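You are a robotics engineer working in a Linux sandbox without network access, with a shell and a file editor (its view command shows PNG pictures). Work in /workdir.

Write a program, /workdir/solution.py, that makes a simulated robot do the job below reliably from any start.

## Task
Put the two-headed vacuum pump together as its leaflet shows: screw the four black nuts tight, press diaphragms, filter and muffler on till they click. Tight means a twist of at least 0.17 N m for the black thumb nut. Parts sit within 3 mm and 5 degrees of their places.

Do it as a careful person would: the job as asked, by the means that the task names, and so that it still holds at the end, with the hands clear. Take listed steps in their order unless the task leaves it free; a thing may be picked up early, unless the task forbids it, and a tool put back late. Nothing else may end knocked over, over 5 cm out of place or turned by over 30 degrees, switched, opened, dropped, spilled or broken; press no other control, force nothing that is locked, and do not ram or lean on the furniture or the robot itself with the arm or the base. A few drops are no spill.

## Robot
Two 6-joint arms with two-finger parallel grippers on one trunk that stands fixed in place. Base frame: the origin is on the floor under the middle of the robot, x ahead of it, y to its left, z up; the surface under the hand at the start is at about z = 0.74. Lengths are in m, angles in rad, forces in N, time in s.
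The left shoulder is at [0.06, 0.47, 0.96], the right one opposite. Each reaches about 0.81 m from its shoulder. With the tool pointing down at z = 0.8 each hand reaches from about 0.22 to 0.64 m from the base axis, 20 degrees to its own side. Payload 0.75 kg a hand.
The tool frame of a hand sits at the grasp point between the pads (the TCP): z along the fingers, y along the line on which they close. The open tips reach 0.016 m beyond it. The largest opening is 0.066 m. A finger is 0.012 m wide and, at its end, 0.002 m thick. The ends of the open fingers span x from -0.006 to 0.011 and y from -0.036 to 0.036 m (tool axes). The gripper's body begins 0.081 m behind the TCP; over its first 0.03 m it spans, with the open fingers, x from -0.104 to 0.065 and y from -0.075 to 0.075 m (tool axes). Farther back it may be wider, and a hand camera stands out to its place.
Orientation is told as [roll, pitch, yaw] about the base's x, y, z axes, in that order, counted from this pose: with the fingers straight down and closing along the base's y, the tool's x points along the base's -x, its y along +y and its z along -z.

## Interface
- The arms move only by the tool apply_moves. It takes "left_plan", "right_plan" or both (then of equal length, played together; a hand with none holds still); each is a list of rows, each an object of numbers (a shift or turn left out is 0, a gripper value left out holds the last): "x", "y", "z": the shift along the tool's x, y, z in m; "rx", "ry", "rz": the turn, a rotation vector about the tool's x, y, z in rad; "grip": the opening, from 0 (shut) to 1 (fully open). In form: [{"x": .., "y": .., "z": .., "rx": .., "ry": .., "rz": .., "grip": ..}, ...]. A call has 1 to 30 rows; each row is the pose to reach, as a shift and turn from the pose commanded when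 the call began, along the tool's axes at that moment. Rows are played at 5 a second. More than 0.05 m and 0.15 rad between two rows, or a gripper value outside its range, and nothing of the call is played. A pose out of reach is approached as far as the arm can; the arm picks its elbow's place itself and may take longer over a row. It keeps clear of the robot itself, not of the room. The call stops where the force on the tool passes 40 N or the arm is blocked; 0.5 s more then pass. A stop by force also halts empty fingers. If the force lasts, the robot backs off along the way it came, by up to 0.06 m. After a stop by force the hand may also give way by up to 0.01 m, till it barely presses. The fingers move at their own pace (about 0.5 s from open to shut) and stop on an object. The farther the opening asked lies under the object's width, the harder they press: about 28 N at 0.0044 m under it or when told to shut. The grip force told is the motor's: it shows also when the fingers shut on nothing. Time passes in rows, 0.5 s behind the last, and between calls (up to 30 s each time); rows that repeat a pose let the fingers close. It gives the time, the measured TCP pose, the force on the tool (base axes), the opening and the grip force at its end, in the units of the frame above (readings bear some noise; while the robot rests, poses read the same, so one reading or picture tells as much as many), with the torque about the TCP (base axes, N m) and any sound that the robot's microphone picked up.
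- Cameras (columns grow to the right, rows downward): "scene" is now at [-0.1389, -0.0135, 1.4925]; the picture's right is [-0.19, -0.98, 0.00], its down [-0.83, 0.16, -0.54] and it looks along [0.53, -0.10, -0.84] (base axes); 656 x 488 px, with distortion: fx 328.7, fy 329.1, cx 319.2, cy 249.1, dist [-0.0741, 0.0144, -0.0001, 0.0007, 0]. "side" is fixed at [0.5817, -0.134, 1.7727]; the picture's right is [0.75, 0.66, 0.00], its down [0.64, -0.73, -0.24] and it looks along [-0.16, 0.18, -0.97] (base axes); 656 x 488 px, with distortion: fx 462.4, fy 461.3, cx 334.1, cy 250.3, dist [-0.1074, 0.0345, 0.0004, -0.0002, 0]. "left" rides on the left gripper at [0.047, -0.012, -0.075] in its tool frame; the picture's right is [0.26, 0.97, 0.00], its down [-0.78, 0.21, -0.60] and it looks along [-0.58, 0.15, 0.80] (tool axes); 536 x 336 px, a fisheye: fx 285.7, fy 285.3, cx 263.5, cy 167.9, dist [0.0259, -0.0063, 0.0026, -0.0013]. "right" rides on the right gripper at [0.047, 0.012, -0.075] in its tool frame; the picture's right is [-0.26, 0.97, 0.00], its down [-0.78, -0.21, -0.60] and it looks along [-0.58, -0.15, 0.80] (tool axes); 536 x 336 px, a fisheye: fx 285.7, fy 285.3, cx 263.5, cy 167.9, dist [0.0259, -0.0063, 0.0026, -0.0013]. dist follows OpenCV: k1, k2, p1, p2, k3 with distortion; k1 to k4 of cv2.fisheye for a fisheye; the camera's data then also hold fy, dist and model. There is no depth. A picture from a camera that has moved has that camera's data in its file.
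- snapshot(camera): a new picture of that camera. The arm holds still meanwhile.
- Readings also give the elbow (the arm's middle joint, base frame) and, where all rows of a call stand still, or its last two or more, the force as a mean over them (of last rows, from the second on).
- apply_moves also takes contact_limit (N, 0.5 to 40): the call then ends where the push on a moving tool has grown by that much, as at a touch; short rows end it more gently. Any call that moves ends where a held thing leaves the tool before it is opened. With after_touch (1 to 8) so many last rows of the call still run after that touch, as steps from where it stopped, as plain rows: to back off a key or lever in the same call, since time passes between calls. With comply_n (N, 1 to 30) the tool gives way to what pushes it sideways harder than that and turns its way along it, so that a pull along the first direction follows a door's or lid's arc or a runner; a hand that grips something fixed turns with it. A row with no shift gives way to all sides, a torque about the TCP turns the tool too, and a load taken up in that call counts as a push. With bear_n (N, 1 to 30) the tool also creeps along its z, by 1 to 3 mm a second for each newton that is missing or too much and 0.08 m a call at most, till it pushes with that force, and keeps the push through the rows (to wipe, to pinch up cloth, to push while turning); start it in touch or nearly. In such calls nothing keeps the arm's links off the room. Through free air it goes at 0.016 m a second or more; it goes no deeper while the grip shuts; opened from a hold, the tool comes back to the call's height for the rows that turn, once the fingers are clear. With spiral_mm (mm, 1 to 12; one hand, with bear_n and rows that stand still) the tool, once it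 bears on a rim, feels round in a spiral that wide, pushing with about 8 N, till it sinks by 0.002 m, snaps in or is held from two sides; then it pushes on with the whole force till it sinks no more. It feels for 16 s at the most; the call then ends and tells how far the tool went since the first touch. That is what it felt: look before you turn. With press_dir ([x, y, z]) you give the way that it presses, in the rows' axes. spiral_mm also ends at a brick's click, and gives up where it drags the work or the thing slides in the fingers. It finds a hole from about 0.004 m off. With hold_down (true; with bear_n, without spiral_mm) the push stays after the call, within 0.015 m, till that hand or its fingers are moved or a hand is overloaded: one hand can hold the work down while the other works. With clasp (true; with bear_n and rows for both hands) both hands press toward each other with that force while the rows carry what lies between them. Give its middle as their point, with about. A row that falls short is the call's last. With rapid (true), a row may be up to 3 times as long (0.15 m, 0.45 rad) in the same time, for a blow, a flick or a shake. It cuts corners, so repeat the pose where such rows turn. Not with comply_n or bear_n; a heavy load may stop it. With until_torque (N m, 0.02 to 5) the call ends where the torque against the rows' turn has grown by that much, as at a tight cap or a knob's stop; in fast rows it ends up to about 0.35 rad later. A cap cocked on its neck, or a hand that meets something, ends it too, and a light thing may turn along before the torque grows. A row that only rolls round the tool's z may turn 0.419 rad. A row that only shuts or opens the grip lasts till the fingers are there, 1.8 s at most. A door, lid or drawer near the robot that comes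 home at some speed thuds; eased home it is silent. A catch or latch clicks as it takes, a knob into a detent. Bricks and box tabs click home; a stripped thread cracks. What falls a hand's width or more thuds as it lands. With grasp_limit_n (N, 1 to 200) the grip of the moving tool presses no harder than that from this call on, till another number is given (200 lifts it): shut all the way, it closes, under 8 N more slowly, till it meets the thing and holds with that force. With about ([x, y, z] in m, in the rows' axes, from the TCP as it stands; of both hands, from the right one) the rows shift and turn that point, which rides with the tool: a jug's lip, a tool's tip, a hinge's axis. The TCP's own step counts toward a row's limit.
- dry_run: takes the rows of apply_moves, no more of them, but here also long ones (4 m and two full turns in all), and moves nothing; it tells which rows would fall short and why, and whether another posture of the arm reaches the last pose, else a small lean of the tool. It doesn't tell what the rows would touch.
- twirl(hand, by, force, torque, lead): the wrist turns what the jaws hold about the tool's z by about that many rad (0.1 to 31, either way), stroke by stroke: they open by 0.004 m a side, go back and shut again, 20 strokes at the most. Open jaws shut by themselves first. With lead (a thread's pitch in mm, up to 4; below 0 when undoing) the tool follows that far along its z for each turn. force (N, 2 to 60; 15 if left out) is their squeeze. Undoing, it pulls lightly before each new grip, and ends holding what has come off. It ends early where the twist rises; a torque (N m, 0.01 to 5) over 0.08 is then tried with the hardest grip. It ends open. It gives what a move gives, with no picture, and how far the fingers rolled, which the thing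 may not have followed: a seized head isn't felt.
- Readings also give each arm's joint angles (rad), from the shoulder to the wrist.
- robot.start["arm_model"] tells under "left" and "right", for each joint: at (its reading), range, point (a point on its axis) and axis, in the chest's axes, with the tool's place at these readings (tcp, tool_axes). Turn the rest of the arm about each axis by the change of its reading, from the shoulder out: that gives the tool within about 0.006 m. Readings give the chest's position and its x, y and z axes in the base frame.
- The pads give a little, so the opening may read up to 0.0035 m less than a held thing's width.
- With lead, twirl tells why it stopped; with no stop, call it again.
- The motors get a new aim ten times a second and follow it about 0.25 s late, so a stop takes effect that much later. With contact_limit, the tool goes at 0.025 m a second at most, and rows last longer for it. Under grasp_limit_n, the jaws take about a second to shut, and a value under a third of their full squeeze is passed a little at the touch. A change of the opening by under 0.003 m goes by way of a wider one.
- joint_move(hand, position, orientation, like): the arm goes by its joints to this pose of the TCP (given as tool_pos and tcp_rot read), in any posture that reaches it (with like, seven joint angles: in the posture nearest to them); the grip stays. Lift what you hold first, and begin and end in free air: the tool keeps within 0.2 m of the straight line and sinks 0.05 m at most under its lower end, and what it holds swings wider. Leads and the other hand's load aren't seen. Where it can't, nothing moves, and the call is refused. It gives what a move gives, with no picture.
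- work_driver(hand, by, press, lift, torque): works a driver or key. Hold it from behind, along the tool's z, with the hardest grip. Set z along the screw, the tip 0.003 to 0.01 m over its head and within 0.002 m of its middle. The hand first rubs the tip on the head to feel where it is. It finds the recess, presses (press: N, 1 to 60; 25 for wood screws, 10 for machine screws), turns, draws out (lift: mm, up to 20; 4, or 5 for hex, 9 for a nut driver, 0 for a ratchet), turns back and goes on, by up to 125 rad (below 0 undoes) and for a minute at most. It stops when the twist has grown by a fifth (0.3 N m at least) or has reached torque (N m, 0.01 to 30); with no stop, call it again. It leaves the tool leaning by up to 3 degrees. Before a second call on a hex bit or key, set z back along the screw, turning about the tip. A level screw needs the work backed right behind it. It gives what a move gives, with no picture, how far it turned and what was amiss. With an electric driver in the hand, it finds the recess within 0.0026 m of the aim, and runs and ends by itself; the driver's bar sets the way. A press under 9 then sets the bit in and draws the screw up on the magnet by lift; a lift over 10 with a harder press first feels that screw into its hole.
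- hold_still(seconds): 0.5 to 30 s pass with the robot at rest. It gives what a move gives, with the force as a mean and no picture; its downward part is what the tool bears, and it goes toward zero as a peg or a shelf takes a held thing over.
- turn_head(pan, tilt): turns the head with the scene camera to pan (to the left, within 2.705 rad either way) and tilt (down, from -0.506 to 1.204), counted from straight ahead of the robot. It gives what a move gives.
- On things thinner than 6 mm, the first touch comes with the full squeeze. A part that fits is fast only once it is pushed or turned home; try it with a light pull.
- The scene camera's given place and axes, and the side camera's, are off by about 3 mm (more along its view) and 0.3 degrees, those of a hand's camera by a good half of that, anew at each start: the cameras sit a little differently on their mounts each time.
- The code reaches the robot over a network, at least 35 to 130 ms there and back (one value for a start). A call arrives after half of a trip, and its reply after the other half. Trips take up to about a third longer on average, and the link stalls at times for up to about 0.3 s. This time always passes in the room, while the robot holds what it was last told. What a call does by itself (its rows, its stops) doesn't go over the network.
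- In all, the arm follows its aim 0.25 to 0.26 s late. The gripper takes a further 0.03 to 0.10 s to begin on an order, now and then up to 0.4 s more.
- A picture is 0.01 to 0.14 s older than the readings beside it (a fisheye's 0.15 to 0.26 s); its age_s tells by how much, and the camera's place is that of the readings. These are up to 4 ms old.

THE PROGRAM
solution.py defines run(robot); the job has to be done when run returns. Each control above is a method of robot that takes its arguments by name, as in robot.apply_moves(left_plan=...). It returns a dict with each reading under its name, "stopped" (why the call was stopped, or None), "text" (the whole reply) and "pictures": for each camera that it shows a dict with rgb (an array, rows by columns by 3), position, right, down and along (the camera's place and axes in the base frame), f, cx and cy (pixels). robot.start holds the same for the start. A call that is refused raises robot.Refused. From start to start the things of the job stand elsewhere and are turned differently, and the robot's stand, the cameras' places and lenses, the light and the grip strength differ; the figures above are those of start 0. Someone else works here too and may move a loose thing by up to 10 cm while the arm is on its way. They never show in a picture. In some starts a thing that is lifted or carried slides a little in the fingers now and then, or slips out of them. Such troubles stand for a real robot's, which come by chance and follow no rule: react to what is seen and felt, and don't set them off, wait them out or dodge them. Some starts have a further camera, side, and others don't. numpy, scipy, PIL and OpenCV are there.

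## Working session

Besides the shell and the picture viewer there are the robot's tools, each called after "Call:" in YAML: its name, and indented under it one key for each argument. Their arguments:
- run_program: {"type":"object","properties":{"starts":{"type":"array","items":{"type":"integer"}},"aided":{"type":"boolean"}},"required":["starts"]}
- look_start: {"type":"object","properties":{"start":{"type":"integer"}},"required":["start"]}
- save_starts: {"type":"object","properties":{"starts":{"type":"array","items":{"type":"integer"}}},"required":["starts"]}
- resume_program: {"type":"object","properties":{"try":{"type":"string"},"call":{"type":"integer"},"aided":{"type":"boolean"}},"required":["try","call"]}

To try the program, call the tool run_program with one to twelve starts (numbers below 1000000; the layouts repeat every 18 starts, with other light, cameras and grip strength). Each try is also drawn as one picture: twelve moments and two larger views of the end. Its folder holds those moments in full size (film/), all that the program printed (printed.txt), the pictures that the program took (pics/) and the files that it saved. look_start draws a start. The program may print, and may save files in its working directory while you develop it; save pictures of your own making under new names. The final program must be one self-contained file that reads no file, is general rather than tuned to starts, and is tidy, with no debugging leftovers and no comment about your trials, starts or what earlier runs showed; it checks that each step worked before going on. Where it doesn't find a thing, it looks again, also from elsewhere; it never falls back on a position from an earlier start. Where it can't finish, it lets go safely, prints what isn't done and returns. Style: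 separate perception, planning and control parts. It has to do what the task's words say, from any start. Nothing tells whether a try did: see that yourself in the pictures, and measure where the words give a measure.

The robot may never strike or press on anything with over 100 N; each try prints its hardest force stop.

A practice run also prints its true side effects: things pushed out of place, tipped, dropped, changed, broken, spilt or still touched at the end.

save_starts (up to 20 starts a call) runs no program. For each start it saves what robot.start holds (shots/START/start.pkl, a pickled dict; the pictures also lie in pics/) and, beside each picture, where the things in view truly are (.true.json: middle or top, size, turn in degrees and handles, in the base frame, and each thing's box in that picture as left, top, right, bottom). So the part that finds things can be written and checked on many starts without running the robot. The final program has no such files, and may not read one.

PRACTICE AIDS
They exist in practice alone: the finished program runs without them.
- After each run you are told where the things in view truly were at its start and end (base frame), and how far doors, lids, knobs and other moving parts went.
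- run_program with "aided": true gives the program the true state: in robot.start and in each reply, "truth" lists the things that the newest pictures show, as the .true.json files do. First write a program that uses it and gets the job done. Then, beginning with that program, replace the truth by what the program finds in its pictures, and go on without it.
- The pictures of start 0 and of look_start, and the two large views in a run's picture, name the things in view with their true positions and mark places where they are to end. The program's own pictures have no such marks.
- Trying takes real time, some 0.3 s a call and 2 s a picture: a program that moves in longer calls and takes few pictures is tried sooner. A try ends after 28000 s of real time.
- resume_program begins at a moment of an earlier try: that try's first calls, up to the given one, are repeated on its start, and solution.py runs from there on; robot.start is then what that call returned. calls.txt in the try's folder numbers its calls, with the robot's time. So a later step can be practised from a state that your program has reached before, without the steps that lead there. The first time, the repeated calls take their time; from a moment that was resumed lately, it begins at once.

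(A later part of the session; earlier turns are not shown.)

```bash
cd /workdir; cat src/e_planning*
```

```text
# ======================================================================
# Planning
# ======================================================================

JOINTS = [0, 1, 3, 4, 5, 6]
WRIST_TO_TCP = 0.2
EASY_REACH = 0.575
DROOP, HOVER = 13 * MM, 20 * MM
RELAY_COST, STROKE_COST, HARD = 6.0, 5.0, 19.0
PAD, HEEL = np.array([4.0, 0.0, 14.0]) * MM, np.array([9.0, 0.0, 16.4]) * MM
TILTS = np.radians(np.r_[8:48:4, 48:61:3])


class ArmModel:
    """An arm's kinematics, and a running estimate of how far its tool truly lies from where it is read.

    That offset is taken as linear in errors of the joints, of the tool's mount and of the base, and in sag;
    a last term holds what is left, and fades as the hand moves on.
    """
    LEFTOVER = np.array([0.7 * MM] * 3 + [0.004] * 3)

    def __init__(self, start, side):
        model, chest = start["arm_model"][side], np.array(start["chest position"])
        self.zero, self.limits = np.array(model["at"])[JOINTS], np.array(model["range"])[JOINTS]
        self.points, self.axes = np.array(model["point"])[JOINTS] + chest, unit(np.array(model["axis"])[JOINTS])
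        self.home = Pose(model["tcp"] + chest, orthonormal(np.array(model["tool_axes"]).T))
        self.shoulder = self.points[1]
        sigma = np.r_[[0.04] * 6, [0.03] * 4, [3 * MM] * 3, [0.01] * 3, [8 * MM] * 3, [0.015] * 3, self.LEFTOVER]
        self.errors, self.doubt = np.zeros(len(sigma)), np.diag(sigma ** 2)
        for q in ([0.3, 0.8, 0.8, 0, 1.1, 0], [0.8, 0.5, 1.2, 0, 1.4, 0.7], [0.8, 0.9, 0.7, 0, 1.0, 0]):
            shift = self.terms(*self.forward(np.array(q)))[:3]
            gain = self.doubt @ shift.T @ np.linalg.inv(shift @ self.doubt @ shift.T + np.eye(3) * (12 * MM) ** 2)
            self.doubt -= gain @ shift @ self.doubt

    def forward(self, q):
        """The tool's pose as it would be read, and the Jacobian."""
        R, t, axes, points = np.eye(3), np.zeros(3), np.empty((6, 3)), np.empty((6, 3))
        for i, (axis, point) in enumerate(zip(self.axes, self.points)):
            axes[i], points[i] = R @ axis, R @ point + t
            R = R @ turn(axis * (q[i] - self.zero[i]))
            t = points[i] - R @ point
        pose = Pose(t, R) @ self.home
        return pose, np.vstack([np.cross(axes, pose.p - points).T, axes.T])

    @staticmethod
    def terms(pose, jacobian):
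        sag = jacobian[:, 1:5] * jacobian[2, 1:5] * [1, 1, 4, 4]
        return np.hstack([jacobian, sag, np.kron(np.eye(2), pose.R), np.eye(6), np.eye(6)])

    def offset(self, q):
        """The step from the read pose to the true one, and its covariance."""
        terms = self.terms(*self.forward(q))
        return terms @ self.errors, terms @ self.doubt @ terms.T

    def learn(self, q, offset, spread):
        """Takes over what a picture has told of the offset."""
        terms = self.terms(*self.forward(q))
        before = terms @ self.doubt @ terms.T
        gain = self.doubt @ terms.T @ np.linalg.inv(before)
        self.errors = self.errors + gain @ (offset - terms @ self.errors)
        self.doubt = self.doubt - gain @ (before - spread) @ gain.T

    def fade(self, travel):
        kept = np.r_[np.ones(len(self.errors) - 6), [np.exp(-travel / 0.12)] * 6]
        self.errors = self.errors * kept
        self.doubt = self.doubt * np.outer(kept, kept)
        self.doubt[-6:, -6:] += np.diag((1 - kept[-6:] ** 2) * self.LEFTOVER ** 2 + (0.12 * self.LEFTOVER) ** 2)

    def heading(self, point):
        return np.arctan2(point[1] - self.shoulder[1], point[0] - self.shoulder[0])

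    def stretch(self, pose):
        return np.linalg.norm(pose.p - WRIST_TO_TCP * pose.R[:, 2] - self.shoulder)

    def solve(self, target, guess=None, true=True):
        """The joint readings that put the tool at this pose (true, or as read), or None."""
        if self.stretch(target) > 0.63:
            return None
        if guess is None:
            swing = (self.heading(target.p) - self.heading(self.home.p)) * self.axes[0, 2]
            guess = [self.zero[0] + swing, 0.7, 1.0, 0.0, 1.1, 0.0]
        q = np.array(guess, float)
        for _ in range(25):
            pose, jacobian = self.forward(q)
            miss = (pose.moved(self.terms(pose, jacobian) @ self.errors) if true else pose).step_to(target)
            if np.abs(miss).max() < 2e-5:
                q[5] = wrap(q[5])
                return q if np.all((q > self.limits[:, 0]) & (q < self.limits[:, 1])) else None
            step = np.linalg.solve(jacobian.T @ jacobian + 1e-6 * np.eye(6), jacobian.T @ miss)
            q += step * min(1.0, 0.5 / np.abs(step).max())
            q[2] = max(q[2], 0.35)
        return None

    def strain(self, target):
        """A cost for how awkward this pose is to the arm; infinite out of reach."""
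        q = self.solve(target)
        if q is None:
            return np.inf
        stretch = self.stretch(self.forward(q)[0])
        excess = np.array([(stretch - EASY_REACH) / 0.01, (0.6 - q[4]) / 0.2, (q[1] - self.limits[1, 1] + 0.08) / 0.03])
        return np.inf if excess.max() > 1.75 else np.sum(np.maximum(excess, 0) ** 2)


def box_points(x, y, z, pitch):
    """Points over the faces of a box (mm)."""
    cells = np.stack(np.meshgrid(*[np.linspace(a, b, int((b - a) / pitch) + 2) for a, b in (x, y, z)]), -1)
    cells = cells.reshape(-1, 3)
    return cells[np.any((cells == cells.min(0)) | (cells == cells.max(0)), 1)] * MM


def finger_points():
    slices = []
    for back in np.r_[0:36:3, 36:97:6]:
        x = (max(-23, -1 - 0.34 * back), 9 + 0.25 * back if back < 50 else 28)
        slices.append(box_points(x, (0, min(28, 2.2 + 0.36 * back)), (16.4 - back, 16.4 - back), 4))
    return np.unique(np.vstack(slices), axis=0)


FINGER = finger_points()
HAND_BODY = np.vstack([box_points((-22, 22), (-75, 75), (-106, -81), 8), box_points((44, 66), (-24, 24), (-97, -77), 8),
                       box_points((-48, 22), (-22, 22), (-160, -106), 14),
                       box_points((-104, -60), (-22, 22), (-150, -105), 12),
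                       box_points((-30, 30), (-30, 30), (-240, -160), 20)])
ROBOT_BASE = Item(Kind("robot's base", Shape([box((-200, 215), (-700, 700), (0, 845), "black")]), 1, "dark", 0, 0), Pose())


def finger_pair(opening):
    finger = FINGER + [0, opening / 2, 0]
    return np.vstack([finger, finger * [1, -1, 1]])


def gaps(points, obstacles, reach):
    """The least distance of the points from each obstacle that they come within reach of."""
    found = []
    for item in obstacles + [ROBOT_BASE]:
        local = item.place.inv(points)
        near = np.all((local > item.shape.low - reach) & (local < item.shape.high + reach), 1)
        if near.any():
            found.append(item.shape.distance(local[near]).min())
    return found


def crowding(tool, opening, obstacles):
    """A cost for how near the hand comes to other things; infinite where it would touch one."""
    fingers, body = finger_pair(opening), tool(HAND_BODY)
    ends = fingers[:, 2] > 3 * MM
    spare = np.r_[np.array(gaps(tool(fingers[ends]), obstacles, 0.01)) - 0.8 * MM,
                  np.array(gaps(tool(fingers[~ends]), obstacles, 0.01)) - 2.5 * MM,
                  np.array(gaps(body, obstacles, 0.015) + [body[:, 2].min() - TABLE]) - 6 * MM]
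    return np.inf if spare.min() < 0 else np.sum((np.maximum(0.0, 6 * MM - spare) / (3 * MM)) ** 2)


def grip_pose(hold, tilt, heading):
    """The tool's pose in the frame of a part that it holds, leaning by tilt and pointing along heading."""
    R = leaning((0, 0, 0), 0.0, tilt).R
    return level(hold.at, heading) @ Pose([-(R @ PAD)[0], 0, hold.tips - (R @ HEEL)[2]], R)


def backed_off(tool, distance):
    """The pose from which the hand comes to this one: above it and a little behind."""
    return tool.shifted(distance * unit(UP - tool.R[:, 2]))


def lean_cost(tilt):
    return (tilt / 0.25) ** 2


class Site:
    """A place at which an arm is to take a part up or put it down, with room to lift it by rise."""

    def __init__(self, model, pose, obstacles, rise=0.03):
        self.model, self.pose, self.rise = model, pose, rise
        self.obstacles = [item for item in obstacles if np.linalg.norm(item.place.p - pose.p) < 0.35]
        self.known = {}

    def cost(self, tool, opening):
        """How awkward it is to stand at this pose with the fingers open, and to come and go."""
        lifted = tool.shifted(self.rise * UP)
        if max(self.model.stretch(tool), self.model.stretch(lifted)) > EASY_REACH + 0.04:
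            return np.inf
        cost = 0.0
        for term in (lambda: self.model.strain(tool), lambda: crowding(tool, opening, self.obstacles),
                     lambda: self.model.strain(lifted),
                     lambda: crowding(backed_off(tool, 0.015), opening, self.obstacles)):
            if np.isfinite(cost):
                cost += term()
        return cost

    def options(self, hold, tilt):
        """The cost of each heading (in the part's frame) along which the hand can hold the part here."""
        if (hold, tilt) not in self.known:
            aside = wrap(hold.headings + self.pose.yaw - self.model.heading(self.pose.p))
            costs = {heading: 0.6 * angle ** 2 + self.cost(self.pose @ grip_pose(hold, tilt, heading), hold.opening)
                     for heading, angle in zip(hold.headings, aside) if abs(angle) < 1.4 or len(aside) == 2}
            self.known[hold, tilt] = {heading: cost for heading, cost in costs.items() if np.isfinite(cost)}
        return self.known[hold, tilt]

    def effort(self, hold):
        """The least cost of holding the part here, the lean's included."""
        least = np.inf
        for tilt in TILTS:
            if lean_cost(tilt) < least - 1:
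                least = min([least] + [lean_cost(tilt) + cost for cost in self.options(hold, tilt).values()])
        return least


class Transfer:
    """One carry of a part by one arm: the hold, the tool's pose in the part's frame, and where it is let go."""

    def __init__(self, cost, item, model, hold, grip, goal):
        self.cost, self.item, self.model, self.hold, self.grip = cost, item, model, hold, grip
        self.origin, self.goal = item.place, goal

    @property
    def is_relay(self):
        return self.goal.p[2] < TABLE + 0.01


def cheapest(plans):
    return min(filter(None, plans), key=lambda plan: plan.cost, default=None)


def plan_transfer(item, hold, source, goal):
    """The best way to carry a part from one site to another with this hold, or None."""
    best = None
    sites = sorted((source, goal), key=lambda site: -len(site.known))
    for tilt in TILTS:
        least = lean_cost(tilt) + 8 * (hold is not item.kind.holds[0])
        if best and best.cost < least + 1:
            break
        if all(site.options(hold, tilt) for site in sites):
            for take, take_cost in source.options(hold, tilt).items():
                for give, give_cost in goal.options(hold, tilt).items():
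                    cost = least + take_cost + give_cost
                    if (give == take or not item.kind.period) and (not best or cost < best.cost):
                        best = Transfer(cost, item, source.model, hold, grip_pose(hold, tilt, take),
                                        goal.pose @ level((0, 0, 0), give - take))
    return best


def likenesses(kind, pose):
    """The poses that are as good as this one to a part of this kind."""
    return [pose, pose @ level((0, 0, 0), np.pi)] if kind.period == np.pi else [pose]


def free_spots(bench, item, models, shunned=None):
    """Poses at which there is room to lay a part down, away from the shunned part; the handiest for these arms first."""
    size = (item.shape.high - item.shape.low)[:2] / (2 * MM)
    outline = box_points((-size[0] - 12, size[0] + 12), (-size[1] - 12, size[1] + 12), (0, 0), 12)
    places = np.pad(grid((0.15, 0.015), (0.32, 0.02)), ((0, 0), (0, 1))) + [0.46, 0.0, TABLE]
    if shunned:
        places = places[np.linalg.norm(places - shunned.place.p, axis=1) > 0.2]
    far = sum(np.maximum(0, np.linalg.norm((places - model.shoulder)[:, :2], axis=1) - 0.55) ** 2 for model in models)
    handiness = far / 0.04 ** 2 + np.linalg.norm(places - item.place.p, axis=1) / 0.15
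    spots = []
    for yaw in (np.radians([0, -25, 25, -50, 50, -75, 75]) if item.kind.period else [0.0]):
        points = places[:, None] + level((0, 0, 0), yaw)(outline)
        room = np.min([other.shape.distance(other.place.inv(points + 5 * MM * UP)).min(1) - 0.03 * (other is bench.drive)
                       for other in bench.others(item)], 0)
        cost = handiness + np.maximum(0, 0.02 - room) / 0.005 + 2 * yaw ** 2
        spots += [(cost[i], level(places[i], yaw)) for i in np.flatnonzero((room > 0) & bench.on_mat(points))]
    return [pose for _, pose in sorted(spots, key=lambda spot: spot[0])]


class Errand:
    """The ways in which the arms can bring a loose part to a seat."""

    def __init__(self, bench, item, seat, models):
        self.bench, self.item, self.obstacles = bench, item, bench.others(item)
        self.sources = [Site(model, item.place, self.obstacles) for model in models]
        self.goals = [Site(model, pose, self.obstacles, seat.mouth + HOVER - 6 * MM)
                      for model in models for pose in likenesses(item.kind, bench.drive.pose @ seat.pose)]

    def direct(self):
        return cheapest(plan_transfer(self.item, self.item.kind.holds[0], source, goal)
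                        for source in self.sources for goal in self.goals if source.model is goal.model)

    def relay(self, shunned=None):
        """The carry to a spot on the mat from which the part can go on; its cost counts both carries."""
        item, main, relays = self.item, self.item.kind.holds[0], []
        takers = [(source, hold) for source in self.sources for hold in item.kind.holds if source.effort(hold) < np.inf]
        goals = sorted([goal for goal in self.goals if goal.effort(main) < np.inf], key=lambda goal: goal.effort(main))
        if not takers or not goals:
            return None
        taker = min(takers, key=lambda pair: pair[0].effort(pair[1]))[0]
        for spot in free_spots(self.bench, item, {taker.model, goals[0].model}, shunned)[:80]:
            second = cheapest(plan_transfer(item, main, Site(goal.model, spot, self.obstacles), goal) for goal in goals)
            first = second and cheapest(plan_transfer(item, hold, source, Site(source.model, pose, self.obstacles))
                                        for source, hold in takers for pose in likenesses(item.kind, spot))
            if first:
                first.cost += second.cost + RELAY_COST
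                relays.append(first)
            if len(relays) == 5:
                break
        return cheapest(relays)

    def effort(self, obstacles):
        """How hard the part would be to take up among these obstacles."""
        return min(Site(source.model, source.pose, obstacles).effort(hold)
                   for source in self.sources for hold in self.item.kind.holds)

    def drive_shift(self):
        """Where the drive would leave the most room beside the part, without touching another."""
        drive, place = self.bench.drive, self.item.place.p
        shoulder = min((source.model.shoulder for source in self.sources), key=lambda p: np.linalg.norm(p - place))
        lane = place + np.linspace(0, 0.06, 7)[:, None] * unit((shoulder - place) * [1, 1, 0]) + 0.02 * UP
        foot = box_points(*zip(drive.shape.low[:2] / MM, drive.shape.high[:2] / MM), (3, 3), 8)
        best, best_worth = drive.pose, -np.inf
        for shift in grid((0.04, 0.005), (0.04, 0.005)):
            pose = self.bench.origin.shifted([*shift, 0])
            if np.hypot(*shift) < 0.041 and shift[0] <= 0:
                room = np.array(gaps(pose(foot), self.bench.loose(), 0.04) + [0.04])
                worth = drive.shape.distance(pose.inv(lane)).mean() + 0.5 * shift[0] - 0.3 * np.sum(0.04 - room.clip(0, 0.04))
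                if room.min() > 4 * MM and worth > best_worth:
                    best, best_worth = pose, worth
        return best

    def clearing(self):
        """The carry of a neighbour, or the shift of the drive, that makes the part easier to take up; or None."""
        bench, models, drive = self.bench, [source.model for source in self.sources], self.bench.drive
        shifted = Item(DRIVE, self.drive_shift())
        gains = {other: self.effort([each for each in self.obstacles if each is not other]) for other in bench.loose()
                 if 0 < np.linalg.norm(other.place.p - self.item.place.p) < 0.17}
        gains[drive] = self.effort([each for each in self.obstacles if drive not in each.lineage] + [shifted])
        other = min(gains, key=gains.get)
        if gains[other] >= self.effort(self.obstacles) - RELAY_COST:
            return None
        if other is not drive:
            return Errand(bench, other, nearest_seat(bench, other), models).relay(self.item)
        return cheapest(plan_transfer(drive, hold, Site(model, drive.pose, bench.loose()),
                                      Site(model, shifted.pose, bench.loose())) for model in models for hold in BY_BLOCK)


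def nearest_seat(bench, item):
    return min((seat for seat in SEATS if seat.kind is item.kind),
               key=lambda seat: np.linalg.norm(bench.drive.pose(seat.pose.p) - item.place.p))


def plan_fetch(bench, item, seat, models):
    """The next carry that helps a loose part to its seat: there, to a handier spot, or of something in its way."""
    errand = Errand(bench, item, seat, models)
    plan = errand.direct()
    if not plan or plan.cost > 2 * RELAY_COST:
        plan = cheapest([plan, errand.relay()])
    if not plan or (plan.cost > HARD and errand.effort(errand.obstacles) > 0.8 * HARD):
        plan = errand.clearing() or plan
    return plan


def plan_push(bench, item, touch, models):
    """The best way to set the closed fingertips on a spot of a fitted part, or None."""
    sites = [Site(model, level(item.place.p, item.place.yaw), bench.others(item), 0.015) for model in models]
    return cheapest(plan_transfer(item, touch, site, site) for site in sites)


class Strokes:
    """How an arm turns a nut: leaning by tilt, it swings clockwise from the heading first to the heading last."""

    def __init__(self, model, tilt, first, last):
        self.model, self.grip, self.first, self.last = model, grip_pose(NUT.holds[0], tilt, 0.0), first, last
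        self.cost = 2.5 * tilt - (first - last)

    def tool_at(self, nut, heading):
        return level(nut.place.p, heading) @ self.grip


def plan_strokes(bench, nut, models):
    """The widest and most upright strokes with which a hand can turn this nut all the way down, or None."""
    hold, headings, plans = NUT.holds[0], np.radians(np.arange(-72, 73, 4)), []
    for model in models:
        pose = level(nut.place.p - THREAD * UP, model.heading(nut.place.p))
        site = Site(model, pose, bench.others(nut), THREAD)
        for tilt in TILTS[:9]:
            tools = [pose @ grip_pose(hold, tilt, heading) for heading in headings]
            easy = np.r_[False, [site.cost(tool, hold.opening) < STROKE_COST for tool in tools], False]
            plans += [Strokes(model, tilt, pose.yaw + headings[high - 1], pose.yaw + headings[low])
                      for low, high in np.flatnonzero(np.diff(easy)).reshape(-1, 2) if high - low > 5]
    return cheapest(plans)


def between(start, end, shares):
    step = start.step_to(end)
    return [start.moved(share * step) for share in shares]


def plan_route(start, end, opening, load, obstacles):
    """The two poses by way of which the hand gets from start to end, as low as there is room.

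    load is the part that it carries, or None. Room is kept below, since the arm sags and a load may slide.
    """
    points = np.vstack([finger_pair(opening), HAND_BODY])[::2]
    if load:
        points = np.vstack([points, load.pose(box_points(*zip(load.shape.low / MM, load.shape.high / MM), 5))])

    def raised(tool, height):
        rise = max(0.0, height - tool(points)[:, 2].min())
        return tool.shifted(rise * UP - 0.25 * rise * unit(tool.R[:, 2] * LEVEL))

    def room(tool):
        return min(gaps(np.vstack([tool(points), tool(points) - DROOP * UP]), obstacles, 8 * MM) + [8 * MM])

    margin = np.clip(min(room(start), room(end)) - MM, 3 * MM, 6 * MM)
    for height in TABLE + np.arange(0.025 if load else 0.055, 0.17, 0.01):
        way = raised(start, height), raised(end, height)
        if all(room(tool) > margin for tool in between(*way, np.linspace(0, 1, int(span(*way) / 0.008) + 3)[1:-1])):
            break
    return way
```

```bash
cd /workdir; cat src/f_control* src/g_handling*
```

```text
# ======================================================================
# Control
# ======================================================================

FULL_OPENING = 0.066
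ROW_TIME = 0.2
STIFFNESS = np.array([90.0, 170.0, 350.0, 20.0, 50.0, 15.0])


def eased(rows):
    """Shares of a move, row by row, with a soft start and end."""
    s = np.arange(1, rows + 1) / rows
    return s * s * (3 - 2 * s)


class Arm:
    """Moves one arm. Its joints stick and sag, so each is told to go farther by the lag that it shows."""

    def __init__(self, robot, side):
        self.robot, self.side = robot, side
        self.model = ArmModel(robot.start, side)
        self.tool, self.reading = Body(Pose()), None
        self.trim, self.push, self.burden, self.sounds = np.zeros((2, 6)), np.zeros(6), 0.0, ""
        self.take_in(robot.start)
        self.first_picture, self.camera = robot.start["pictures"][side], None
        self.mount = self.reading.inv @ camera_pose(self.first_picture)
        self.order, self.adrift = self.q + self.lag(self.q).mean(0), True

    def take_in(self, reply):
        """Updates what is known of the arm from a reply."""
        value = {name: reply[f"{self.side}_{name}"] for name in
                 ("tool_pos", "tcp_rot", "joint angles", "grip_width", "grip_force", "force", "wrist_torque")}
        reading = Pose(value["tool_pos"], Rotation.from_euler("xyz", value["tcp_rot"]).as_matrix() @ TOOL_DOWN)
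        q = np.array(value["joint angles"])[JOINTS]
        pose, jacobian = self.model.forward(q)
        weight = np.array([3.0] * 3 + [1e-3] * 3) / np.array([1e-3] * 3 + [1e-3] * 3)
        slope = jacobian * weight[:, None]
        self.q = q + np.linalg.solve(slope.T @ slope + np.eye(6), slope.T @ (pose.step_to(reading) * weight))
        if self.reading is not None:
            self.model.fade(span(self.reading, reading))
        self.reading, self.opening, self.stopped = reading, value["grip_width"], reply.get("stopped")
        self.sounds += "".join(line for line in reply.get("text", "").splitlines() if line.startswith("heard"))
        self.wrench, self.squeeze = np.r_[value["force"], value["wrist_torque"]], value["grip_force"]
        self.tool.pose = reading.moved(self.model.offset(self.q)[0])

    def lag(self, q):
        """By how much the order leads each joint as it turns down (first row) and up (second row)."""
        rise = self.model.forward(q)[1][2]
        lever, sag = abs(rise[1]), rise * self.burden / STIFFNESS
        return self.trim + sag + 1e-3 * np.array([[-2.0, -17 - 54 * lever, -14.0, -2.0, -3.0, -2.0],
                                                  [2.3, 5 - 17 * lever, -1.0, 2.5, 2.0, 2.0]])

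    def play(self, orders, opening=None, **options):
        """Sends joint orders as tool moves, with one opening for all or one for each. Returns whether all were played."""
        rows, grips = [self.order], [None]
        longest = 3.0 if options.get("rapid") else 1.0
        for order, grip in zip(orders, np.broadcast_to(opening, len(orders))):
            step = self.model.forward(rows[-1])[0].step_to(self.model.forward(order)[0])
            count = int(max(np.linalg.norm(step[:3]) / 0.045, np.linalg.norm(step[3:]) / 0.13) / longest) + 1
            rows += list(np.linspace(rows[-1], order, count + 1)[1:])
            grips += [grip] * count
        poses = [self.model.forward(q)[0] for q in rows]
        for first in range(0, len(rows) - 1, 30):
            plan = []
            for pose, grip in zip(poses[first + 1:first + 31], grips[first + 1:]):
                local = poses[first].inv @ pose
                plan.append(dict(zip(("x", "y", "z", "rx", "ry", "rz"), np.r_[local.p, turn_vector(local.R)].tolist())))
                if grip is not None:
                    plan[-1]["grip"] = float(np.clip(grip / FULL_OPENING, 0, 1))
            self.take_in(self.robot.apply_moves(**{self.side + "_plan": plan}, **options))
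            self.order = rows[first + len(plan)]
            if self.stopped:
                self.order, self.push, self.adrift = self.q + np.clip(0, *self.lag(self.q)), np.zeros(6), True
                return False
        return True

    def follow(self, path, free=True, lead_in=0, rest=0, push=None, **options):
        """Takes the joints along a path of readings; with push, they are told to go farther by so much."""
        low, high = self.lag(self.q)
        share = np.clip((self.order - self.push - self.q - low) / (high - low), 0, 1)
        orders, before = [], self.q
        if lead_in:
            share = np.clip(share + (path[len(path) // 3] - before) / 0.7e-3, 0, 1)
            orders = [before + low + share * (high - low) + self.push] * lead_in
        if np.ndim(push) < 2:
            push = np.linspace(self.push, np.zeros(6) if push is None else push, len(path) + 1)[1:]
        for q, self.push in zip(path, push):
            share = np.clip(share + (q - before) / 0.7e-3, 0, 1)
            low, high = self.lag(q)
            orders.append(q + low + share * (high - low) + self.push)
            before = q
        done = self.play(orders + orders[-1:] * rest, **options)
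        if done and free and not self.adrift:
            self.trim += 0.15 * np.clip(path[-1] - self.q, -0.005, 0.005) * np.array([share == 0, share == 1])
        return done

    def joints_for(self, pose, near=None):
        q = self.model.solve(pose, self.q if near is None else near)
        if q is None:
            raise Trouble("a pose is out of reach")
        return q

    def glide(self, target, speed=0.08, **options):
        """Moves the tool along a straight line to a true pose."""
        start, goal = self.model.forward(self.q)[0], self.joints_for(target)
        step = start.step_to(self.model.forward(goal)[0])
        path = [self.q]
        for s in eased(int(span(self.tool.pose, target) / (speed * ROW_TIME)) + 1):
            q = self.model.solve(start.moved(s * step), path[-1], true=False)
            path.append(self.q + s * (goal - self.q) if q is None else q)
        return self.follow(path[1:], **options)

    def trace(self, poses, **options):
        """Moves the tool through these true poses, one a row."""
        path = [self.q]
        for pose in poses:
            path.append(self.joints_for(pose, path[-1]))
        return self.follow(path[1:], **options)

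    def swing(self, target, **options):
        """Moves by the joints, through free air."""
        goal = self.joints_for(target)
        rows = max(np.linalg.norm(target.p - self.tool.pose.p) / 0.028, np.abs(goal - self.q).max() / 0.1)
        done = self.follow([self.q + s * (goal - self.q) for s in eased(int(rows) + 2)], free=False, **options)
        if self.adrift:
            self.anchor(goal)
        return done

    def anchor(self, q):
        """Gives the arm an absolute order, so that it is known again what the next rows start from."""
        pose = self.model.forward(q)[0]
        angles = Rotation.from_matrix(pose.R @ TOOL_DOWN).as_euler("xyz")
        self.take_in(self.robot.joint_move(hand=self.side, position=pose.p.tolist(), orientation=angles.tolist(),
                                           like=np.insert(q, 2, 0.0).tolist()))
        self.order, self.push, self.adrift = q, np.zeros(6), False

    def jacobian(self, focus):
        """How the tool shifts at the point focus (in its own frame), and how it turns, with each joint."""
        jacobian = self.model.forward(self.q)[1]
        jacobian[:3] += np.cross(jacobian[3:].T, self.tool.pose.R @ focus).T
        return jacobian

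    def miss(self, target, focus):
        """The step that would bring the tool to the target, taken at the point focus (in the tool's frame)."""
        return np.r_[target(focus) - self.tool.pose(focus), self.tool.pose.step_to(target)[3:]]

    def settle(self, target, tolerance, focus=PAD, tries=3):
        """Corrects the pose in small steps, by the light joints where they can do it."""
        for _ in range(tries):
            miss = self.miss(target, focus)
            if np.all(np.abs(miss) < tolerance):
                return True
            slope = self.jacobian(focus) / tolerance[:, None]
            for free in ([0, 3, 4, 5], [0, 1, 3, 4, 5], range(6)):
                step = np.zeros(6)
                step[free] = np.linalg.solve(slope[:, free].T @ slope[:, free] + np.eye(len(free)) / 0.03 ** 2,
                                             slope[:, free].T @ (miss / tolerance))
                if np.abs(miss / tolerance - slope @ step).max() < 0.6:
                    break
            if not self.follow([self.q + step], rest=1):
                break
        return bool(np.all(np.abs(self.miss(target, focus)) < tolerance))

    def yielding(self, force):
        """How much farther the joints must be told to go for the fingertips to press with this force."""
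        return self.jacobian(PAD)[:3].T @ force / STIFFNESS

    def press(self, force, rows=3):
        """Bears down with this force where the tool stands."""
        self.follow([self.q] * rows, free=False, rest=1, push=self.yielding(-force * UP))

    def feel_round(self, focus, centre, reach):
        """Keeps the push and rubs the point focus to and fro over a level patch round centre, by the lighter joints."""
        outward = level((0, 0, 0), self.model.heading(self.tool.pose.p))
        rows = np.arange(1, 29)
        along = np.sin(rows * np.pi / 2) * np.minimum(1, np.minimum(rows, 29 - rows) / 3)
        across = 1.5 * np.sin(rows * np.pi / 14)
        light = np.linalg.pinv(self.jacobian(focus)[:3] * [1, 0, 1, 0.5, 1, 0]) * np.array([[1, 0, 1, 0.5, 1, 0]]).T
        patch = outward(reach * np.column_stack([along, across, 0 * rows])) + (centre - self.tool.pose(focus)) * LEVEL
        self.follow(self.q + patch @ light.T, free=False, rest=1, push=self.push)

    @property
    def clicked(self):
        """Whether a catch was heard to take, and not to let go since."""
        return self.sounds.rfind("snap") > self.sounds.rfind("pop")

    @property
    def twist(self):
        """The torque that the hand bears about the upright, as its last joint feels it."""
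        axis = self.reading.R[:, 2]
        return self.wrench[3:] @ axis / axis[2]

    @property
    def empty(self):
        """Whether fingers that were told to shut have lost what they held."""
        return self.opening < 4 * MM or "left the tool" in (self.stopped or "")

    def grip(self, opening, **options):
        self.play([self.order], opening, **options)

    def view(self):
        """A new picture from the hand. The first one, taken with open fingers, also tells how the camera sits."""
        picture = self.robot.snapshot(camera=self.side)["pictures"][self.side]
        if self.camera is None:
            self.mount = find_mount([self.first_picture, picture], self.mount, self.opening)
            self.camera = Camera(picture, self.mount, self.tool)
        return View(picture, self.camera, finger_mask(Lens(picture), self.mount, self.opening, picture["rgb"].shape[:2], 4))

    def slack(self):
        return np.linalg.cholesky(self.model.offset(self.q)[1])

    def learn(self):
        """Keeps what the last fit has told of the tool's true pose."""
        self.model.learn(self.q, self.reading.step_to(self.tool.pose), self.tool.spread)


ROUGH = np.array([1.5 * MM, 1.5 * MM, 1.5 * MM, 0.03, 0.03, 0.03])
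CENTRED = np.array([0.7 * MM, 0.7 * MM, 1.5 * MM, 0.03, 0.03, 0.03])
FINE = np.array([0.6 * MM, 0.6 * MM, 2.0 * MM, 0.025, 0.025, 0.01])
HEAD_PLAY = np.array([10 * MM] * 3 + [0.015] * 3)
WIDE, NARROW = (10, 6, 3, 2), (5, 3, 2)
SLIDES = np.outer([0, -3, -6, -9, -12, -16, 3], np.eye(6)[2]) * MM
LIFTS = np.outer([0, 3, 6, 10, 15, 20], np.eye(6)[2]) * MM
NUDGES = np.pad([[0, 0], [4, 0], [-4, 0], [0, 4], [0, -4]], ((0, 0), (0, 4))) * MM


class Handler:
    """Looks, gets about, and takes parts up and puts them down, with one arm at a time."""

    def __init__(self, robot):
        self.robot, self.bench = robot, Bench()
        self.arms = [Arm(robot, side) for side in ("left", "right")]
        self.models = [arm.model for arm in self.arms]
        self.busy, self.scene = None, None

    def look(self, arm, searches=NARROW, sweep=0.0, at=None):
        """Takes a picture from the hand and updates all that it shows; the part at is sought more widely."""
        view = arm.view()
        if sweep:
            sweep_aim(view, self.bench.items, arm.tool, sweep)
        self.bench.track(view, arm.tool, arm.slack(), searches)
        arm.learn()
        if self.bench.astray:
            self.bench.seek_drive(view, 0.03, 0.15)
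        if at and at.support < 0.7:
            refit(view, self.bench.items, at, SLIDES if at.parent is arm.tool else LIFTS if at.parent else NUDGES)
        self.bench.review(view)
        return view

    def overlook(self):
        """Looks over the whole bench from the head, with both arms out of the way."""
        self.use(None)
        picture = self.robot.snapshot(camera="scene")["pictures"]["scene"]
        self.scene = self.scene or Camera(picture, camera_pose(picture))
        view = View(picture, self.scene)
        if self.bench.drive:
            self.bench.track(view, self.scene, np.diag(HEAD_PLAY), NARROW)
            if self.bench.astray:
                self.bench.seek_drive(view, 0.1, 0.4)
        self.bench.review(view)
        self.bench.map_ground(view)

    def get_ready(self):
        for arm in self.arms:
            self.park(arm)
        for pan, tilt in ((0.0, 0.85), (0.2, 0.95), (-0.2, 0.75)):
            self.robot.turn_head(pan=pan, tilt=tilt)
            self.robot.hold_still(seconds=0.5)
            self.scene = None
            self.overlook()
            if self.bench.drive:
                return
        raise Trouble("the pump drive is not to be seen")

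    def calibrate(self, arm):
        """Looks at the drive from three sides, which tells how far the hand lies from where it is read."""
        centre = self.bench.drive.pose.p
        for back, height, swing, tilt, sweep in ((0.17, 0.2, 0.0, 0.1, 0.12), (0.11, 0.16, -0.5, 0.4, 0.04),
                                                 (0.11, 0.16, 0.5, 0.4, 0.04)):
            heading = arm.model.heading(centre) + swing
            self.travel(arm, leaning(level(centre, heading)([-back, 0, height]), heading, tilt))
            self.look(arm, WIDE, sweep)

    def find(self, kind):
        """The loose parts of this kind; where none is known, looks again from the head and from both hands."""
        if not self.bench.loose([kind]):
            self.overlook()
        for arm, side in zip(self.arms, (1, -1)):
            for x, y, heading, tilt in ((0.45, 0.2, -0.3, 0.1), (0.3, 0.12, -0.5, -0.1), (0.5, 0.18, -1.0, 0.5)):
                if not self.bench.loose([kind]):
                    self.use(arm)
                    self.travel(arm, leaning([x, side * y, TABLE + 0.2], side * heading, tilt))
                    self.look(arm, WIDE)
        return self.bench.loose([kind])

    def load(self, arm):
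        return next((item for item in self.bench.items if item.parent is arm.tool), None)

    def travel(self, arm, target, opening=None):
        """Up, across and down to a pose."""
        load = self.load(arm)
        first, second = plan_route(arm.tool.pose, target, max(arm.opening, opening or 0), load, self.bench.others(load))
        direct = span(second, target) <= 3 * MM
        clear = span(arm.tool.pose, first) <= 3 * MM or arm.glide(first, 0.12, free=False)
        clear = clear and arm.glide(second, 0.14, free=False, opening=opening, rest=int(direct))
        if clear and arm.adrift:
            arm.anchor(arm.joints_for(second))
        if not (clear and (direct or arm.glide(target, 0.1, rest=1))):
            self.check_grip(arm)
            raise Trouble("the hand was stopped on its way")

    def park(self, arm):
        if arm.tool.pose.p[2] < TABLE + 0.16:
            arm.glide(backed_off(arm.tool.pose, TABLE + 0.17 - arm.tool.pose.p[2]), 0.12, free=False)
        arm.swing(Pose([0.3, np.sign(arm.model.shoulder[1]) * 0.34, TABLE + 0.26], TOOL_DOWN), opening=FULL_OPENING)

    def use(self, arm):
        """Makes way for this arm, or for none."""
        if self.busy not in (arm, None):
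            self.park(self.busy)
        self.busy = arm
        if arm and arm.camera is None:
            self.calibrate(arm)

    def arm_for(self, plan):
        self.use(self.arms[self.models.index(plan.model)])
        return self.busy

    def check_place(self, arm, item, expected, searches=NARROW):
        self.look(arm, searches, at=item)
        if item in self.bench.loose() and item.edges > 20 and item.support < 0.35:
            self.bench.items.remove(item)
        if item not in self.bench.items or span(expected, item.place) > 0.02:
            raise Trouble(f"the {item.kind.name} is no longer where it was")

    def close_in(self, arm, item, grip, opening):
        """Brings the open fingers round a part."""
        expected = item.place
        self.travel(arm, backed_off(expected @ grip, 0.04), opening)
        self.check_place(arm, item, expected, WIDE)
        arm.glide(backed_off(item.place @ grip, 0.014), 0.05, rest=1)
        self.check_place(arm, item, expected)
        arm.glide((item.place @ grip).shifted(2 * MM * UP), 0.04, lead_in=1)
        arm.settle(item.place @ grip, ROUGH)
        self.check_place(arm, item, expected)
        arm.settle(item.place @ grip, CENTRED, tries=2)

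    def take(self, arm, plan):
        item = plan.item
        self.close_in(arm, item, plan.grip, plan.hold.opening)
        arm.grip(0.0)
        if abs(arm.opening + MM - plan.hold.width) > 3.5 * MM:
            raise Trouble(f"the fingers did not close on the {item.kind.name}")
        item.attach(arm.tool, HELD)
        arm.burden = item.kind.weight
        item.pose = item.pose.shifted([0, -item.pose(plan.hold.at)[1], 0])

    def check_grip(self, arm):
        load = self.load(arm)
        if load and arm.empty:
            self.bench.items.remove(load)
            arm.burden = 0.0
            raise Trouble(f"the {load.kind.name} slipped out of the fingers")

    def check_load(self, arm, plan, searches=NARROW):
        self.check_grip(arm)
        self.look(arm, searches, at=plan.item)

    def let_go(self, arm, plan, parent, play, push=0.0):
        arm.burden = 0.0
        arm.press(push, 2)
        arm.grip(plan.hold.opening)
        plan.item.attach(parent, play)

    def back_off(self, arm, item):
        arm.glide(backed_off(arm.tool.pose, 0.04), 0.07, free=False, lead_in=1, rest=1)
        return self.look(arm, at=item)

    def lay_down(self, arm, plan, goal):
        item = plan.item
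        self.travel(arm, goal.shifted(0.015 * UP) @ item.pose.inv)
        self.check_load(arm, plan, WIDE)
        arm.glide(goal.shifted(-2 * MM * UP) @ item.pose.inv, 0.04, free=False, lead_in=1, rest=1)
        self.let_go(arm, plan, None, LYING)
        item.pose = level([*item.pose.p[:2], TABLE], item.pose.yaw)
        self.back_off(arm, item)

    def shift_drive(self, arm, plan):
        """Slides the drive over the mat."""
        drive = plan.item
        self.take(arm, plan)
        for _ in range(3):
            left = (plan.goal.p - drive.place.p) * LEVEL
            if np.linalg.norm(left) > 4 * MM:
                arm.glide(arm.tool.pose.shifted(left), 0.03, free=False, lead_in=1, rest=1,
                          push=arm.yielding(8 * unit(left)))
        self.let_go(arm, plan, None, GUESSED)
        drive.pose = level([*drive.pose.p[:2], TABLE], drive.pose.yaw)
        self.back_off(arm, drive)
        drive.play = STANDING

    def free_hand(self, plan):
        """After a step that failed: puts back what the hand holds, and draws it away."""
        arm = self.busy
        for _ in range(3):
            try:
                if self.load(arm):
                    return self.lay_down(arm, plan, plan.origin)
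                arm.grip(max(arm.opening, plan.hold.opening))
                return self.back_off(arm, None)
            except Trouble as trouble:
                print(f"While letting go: {trouble}.")
        raise Trouble("the hand cannot be freed")
```

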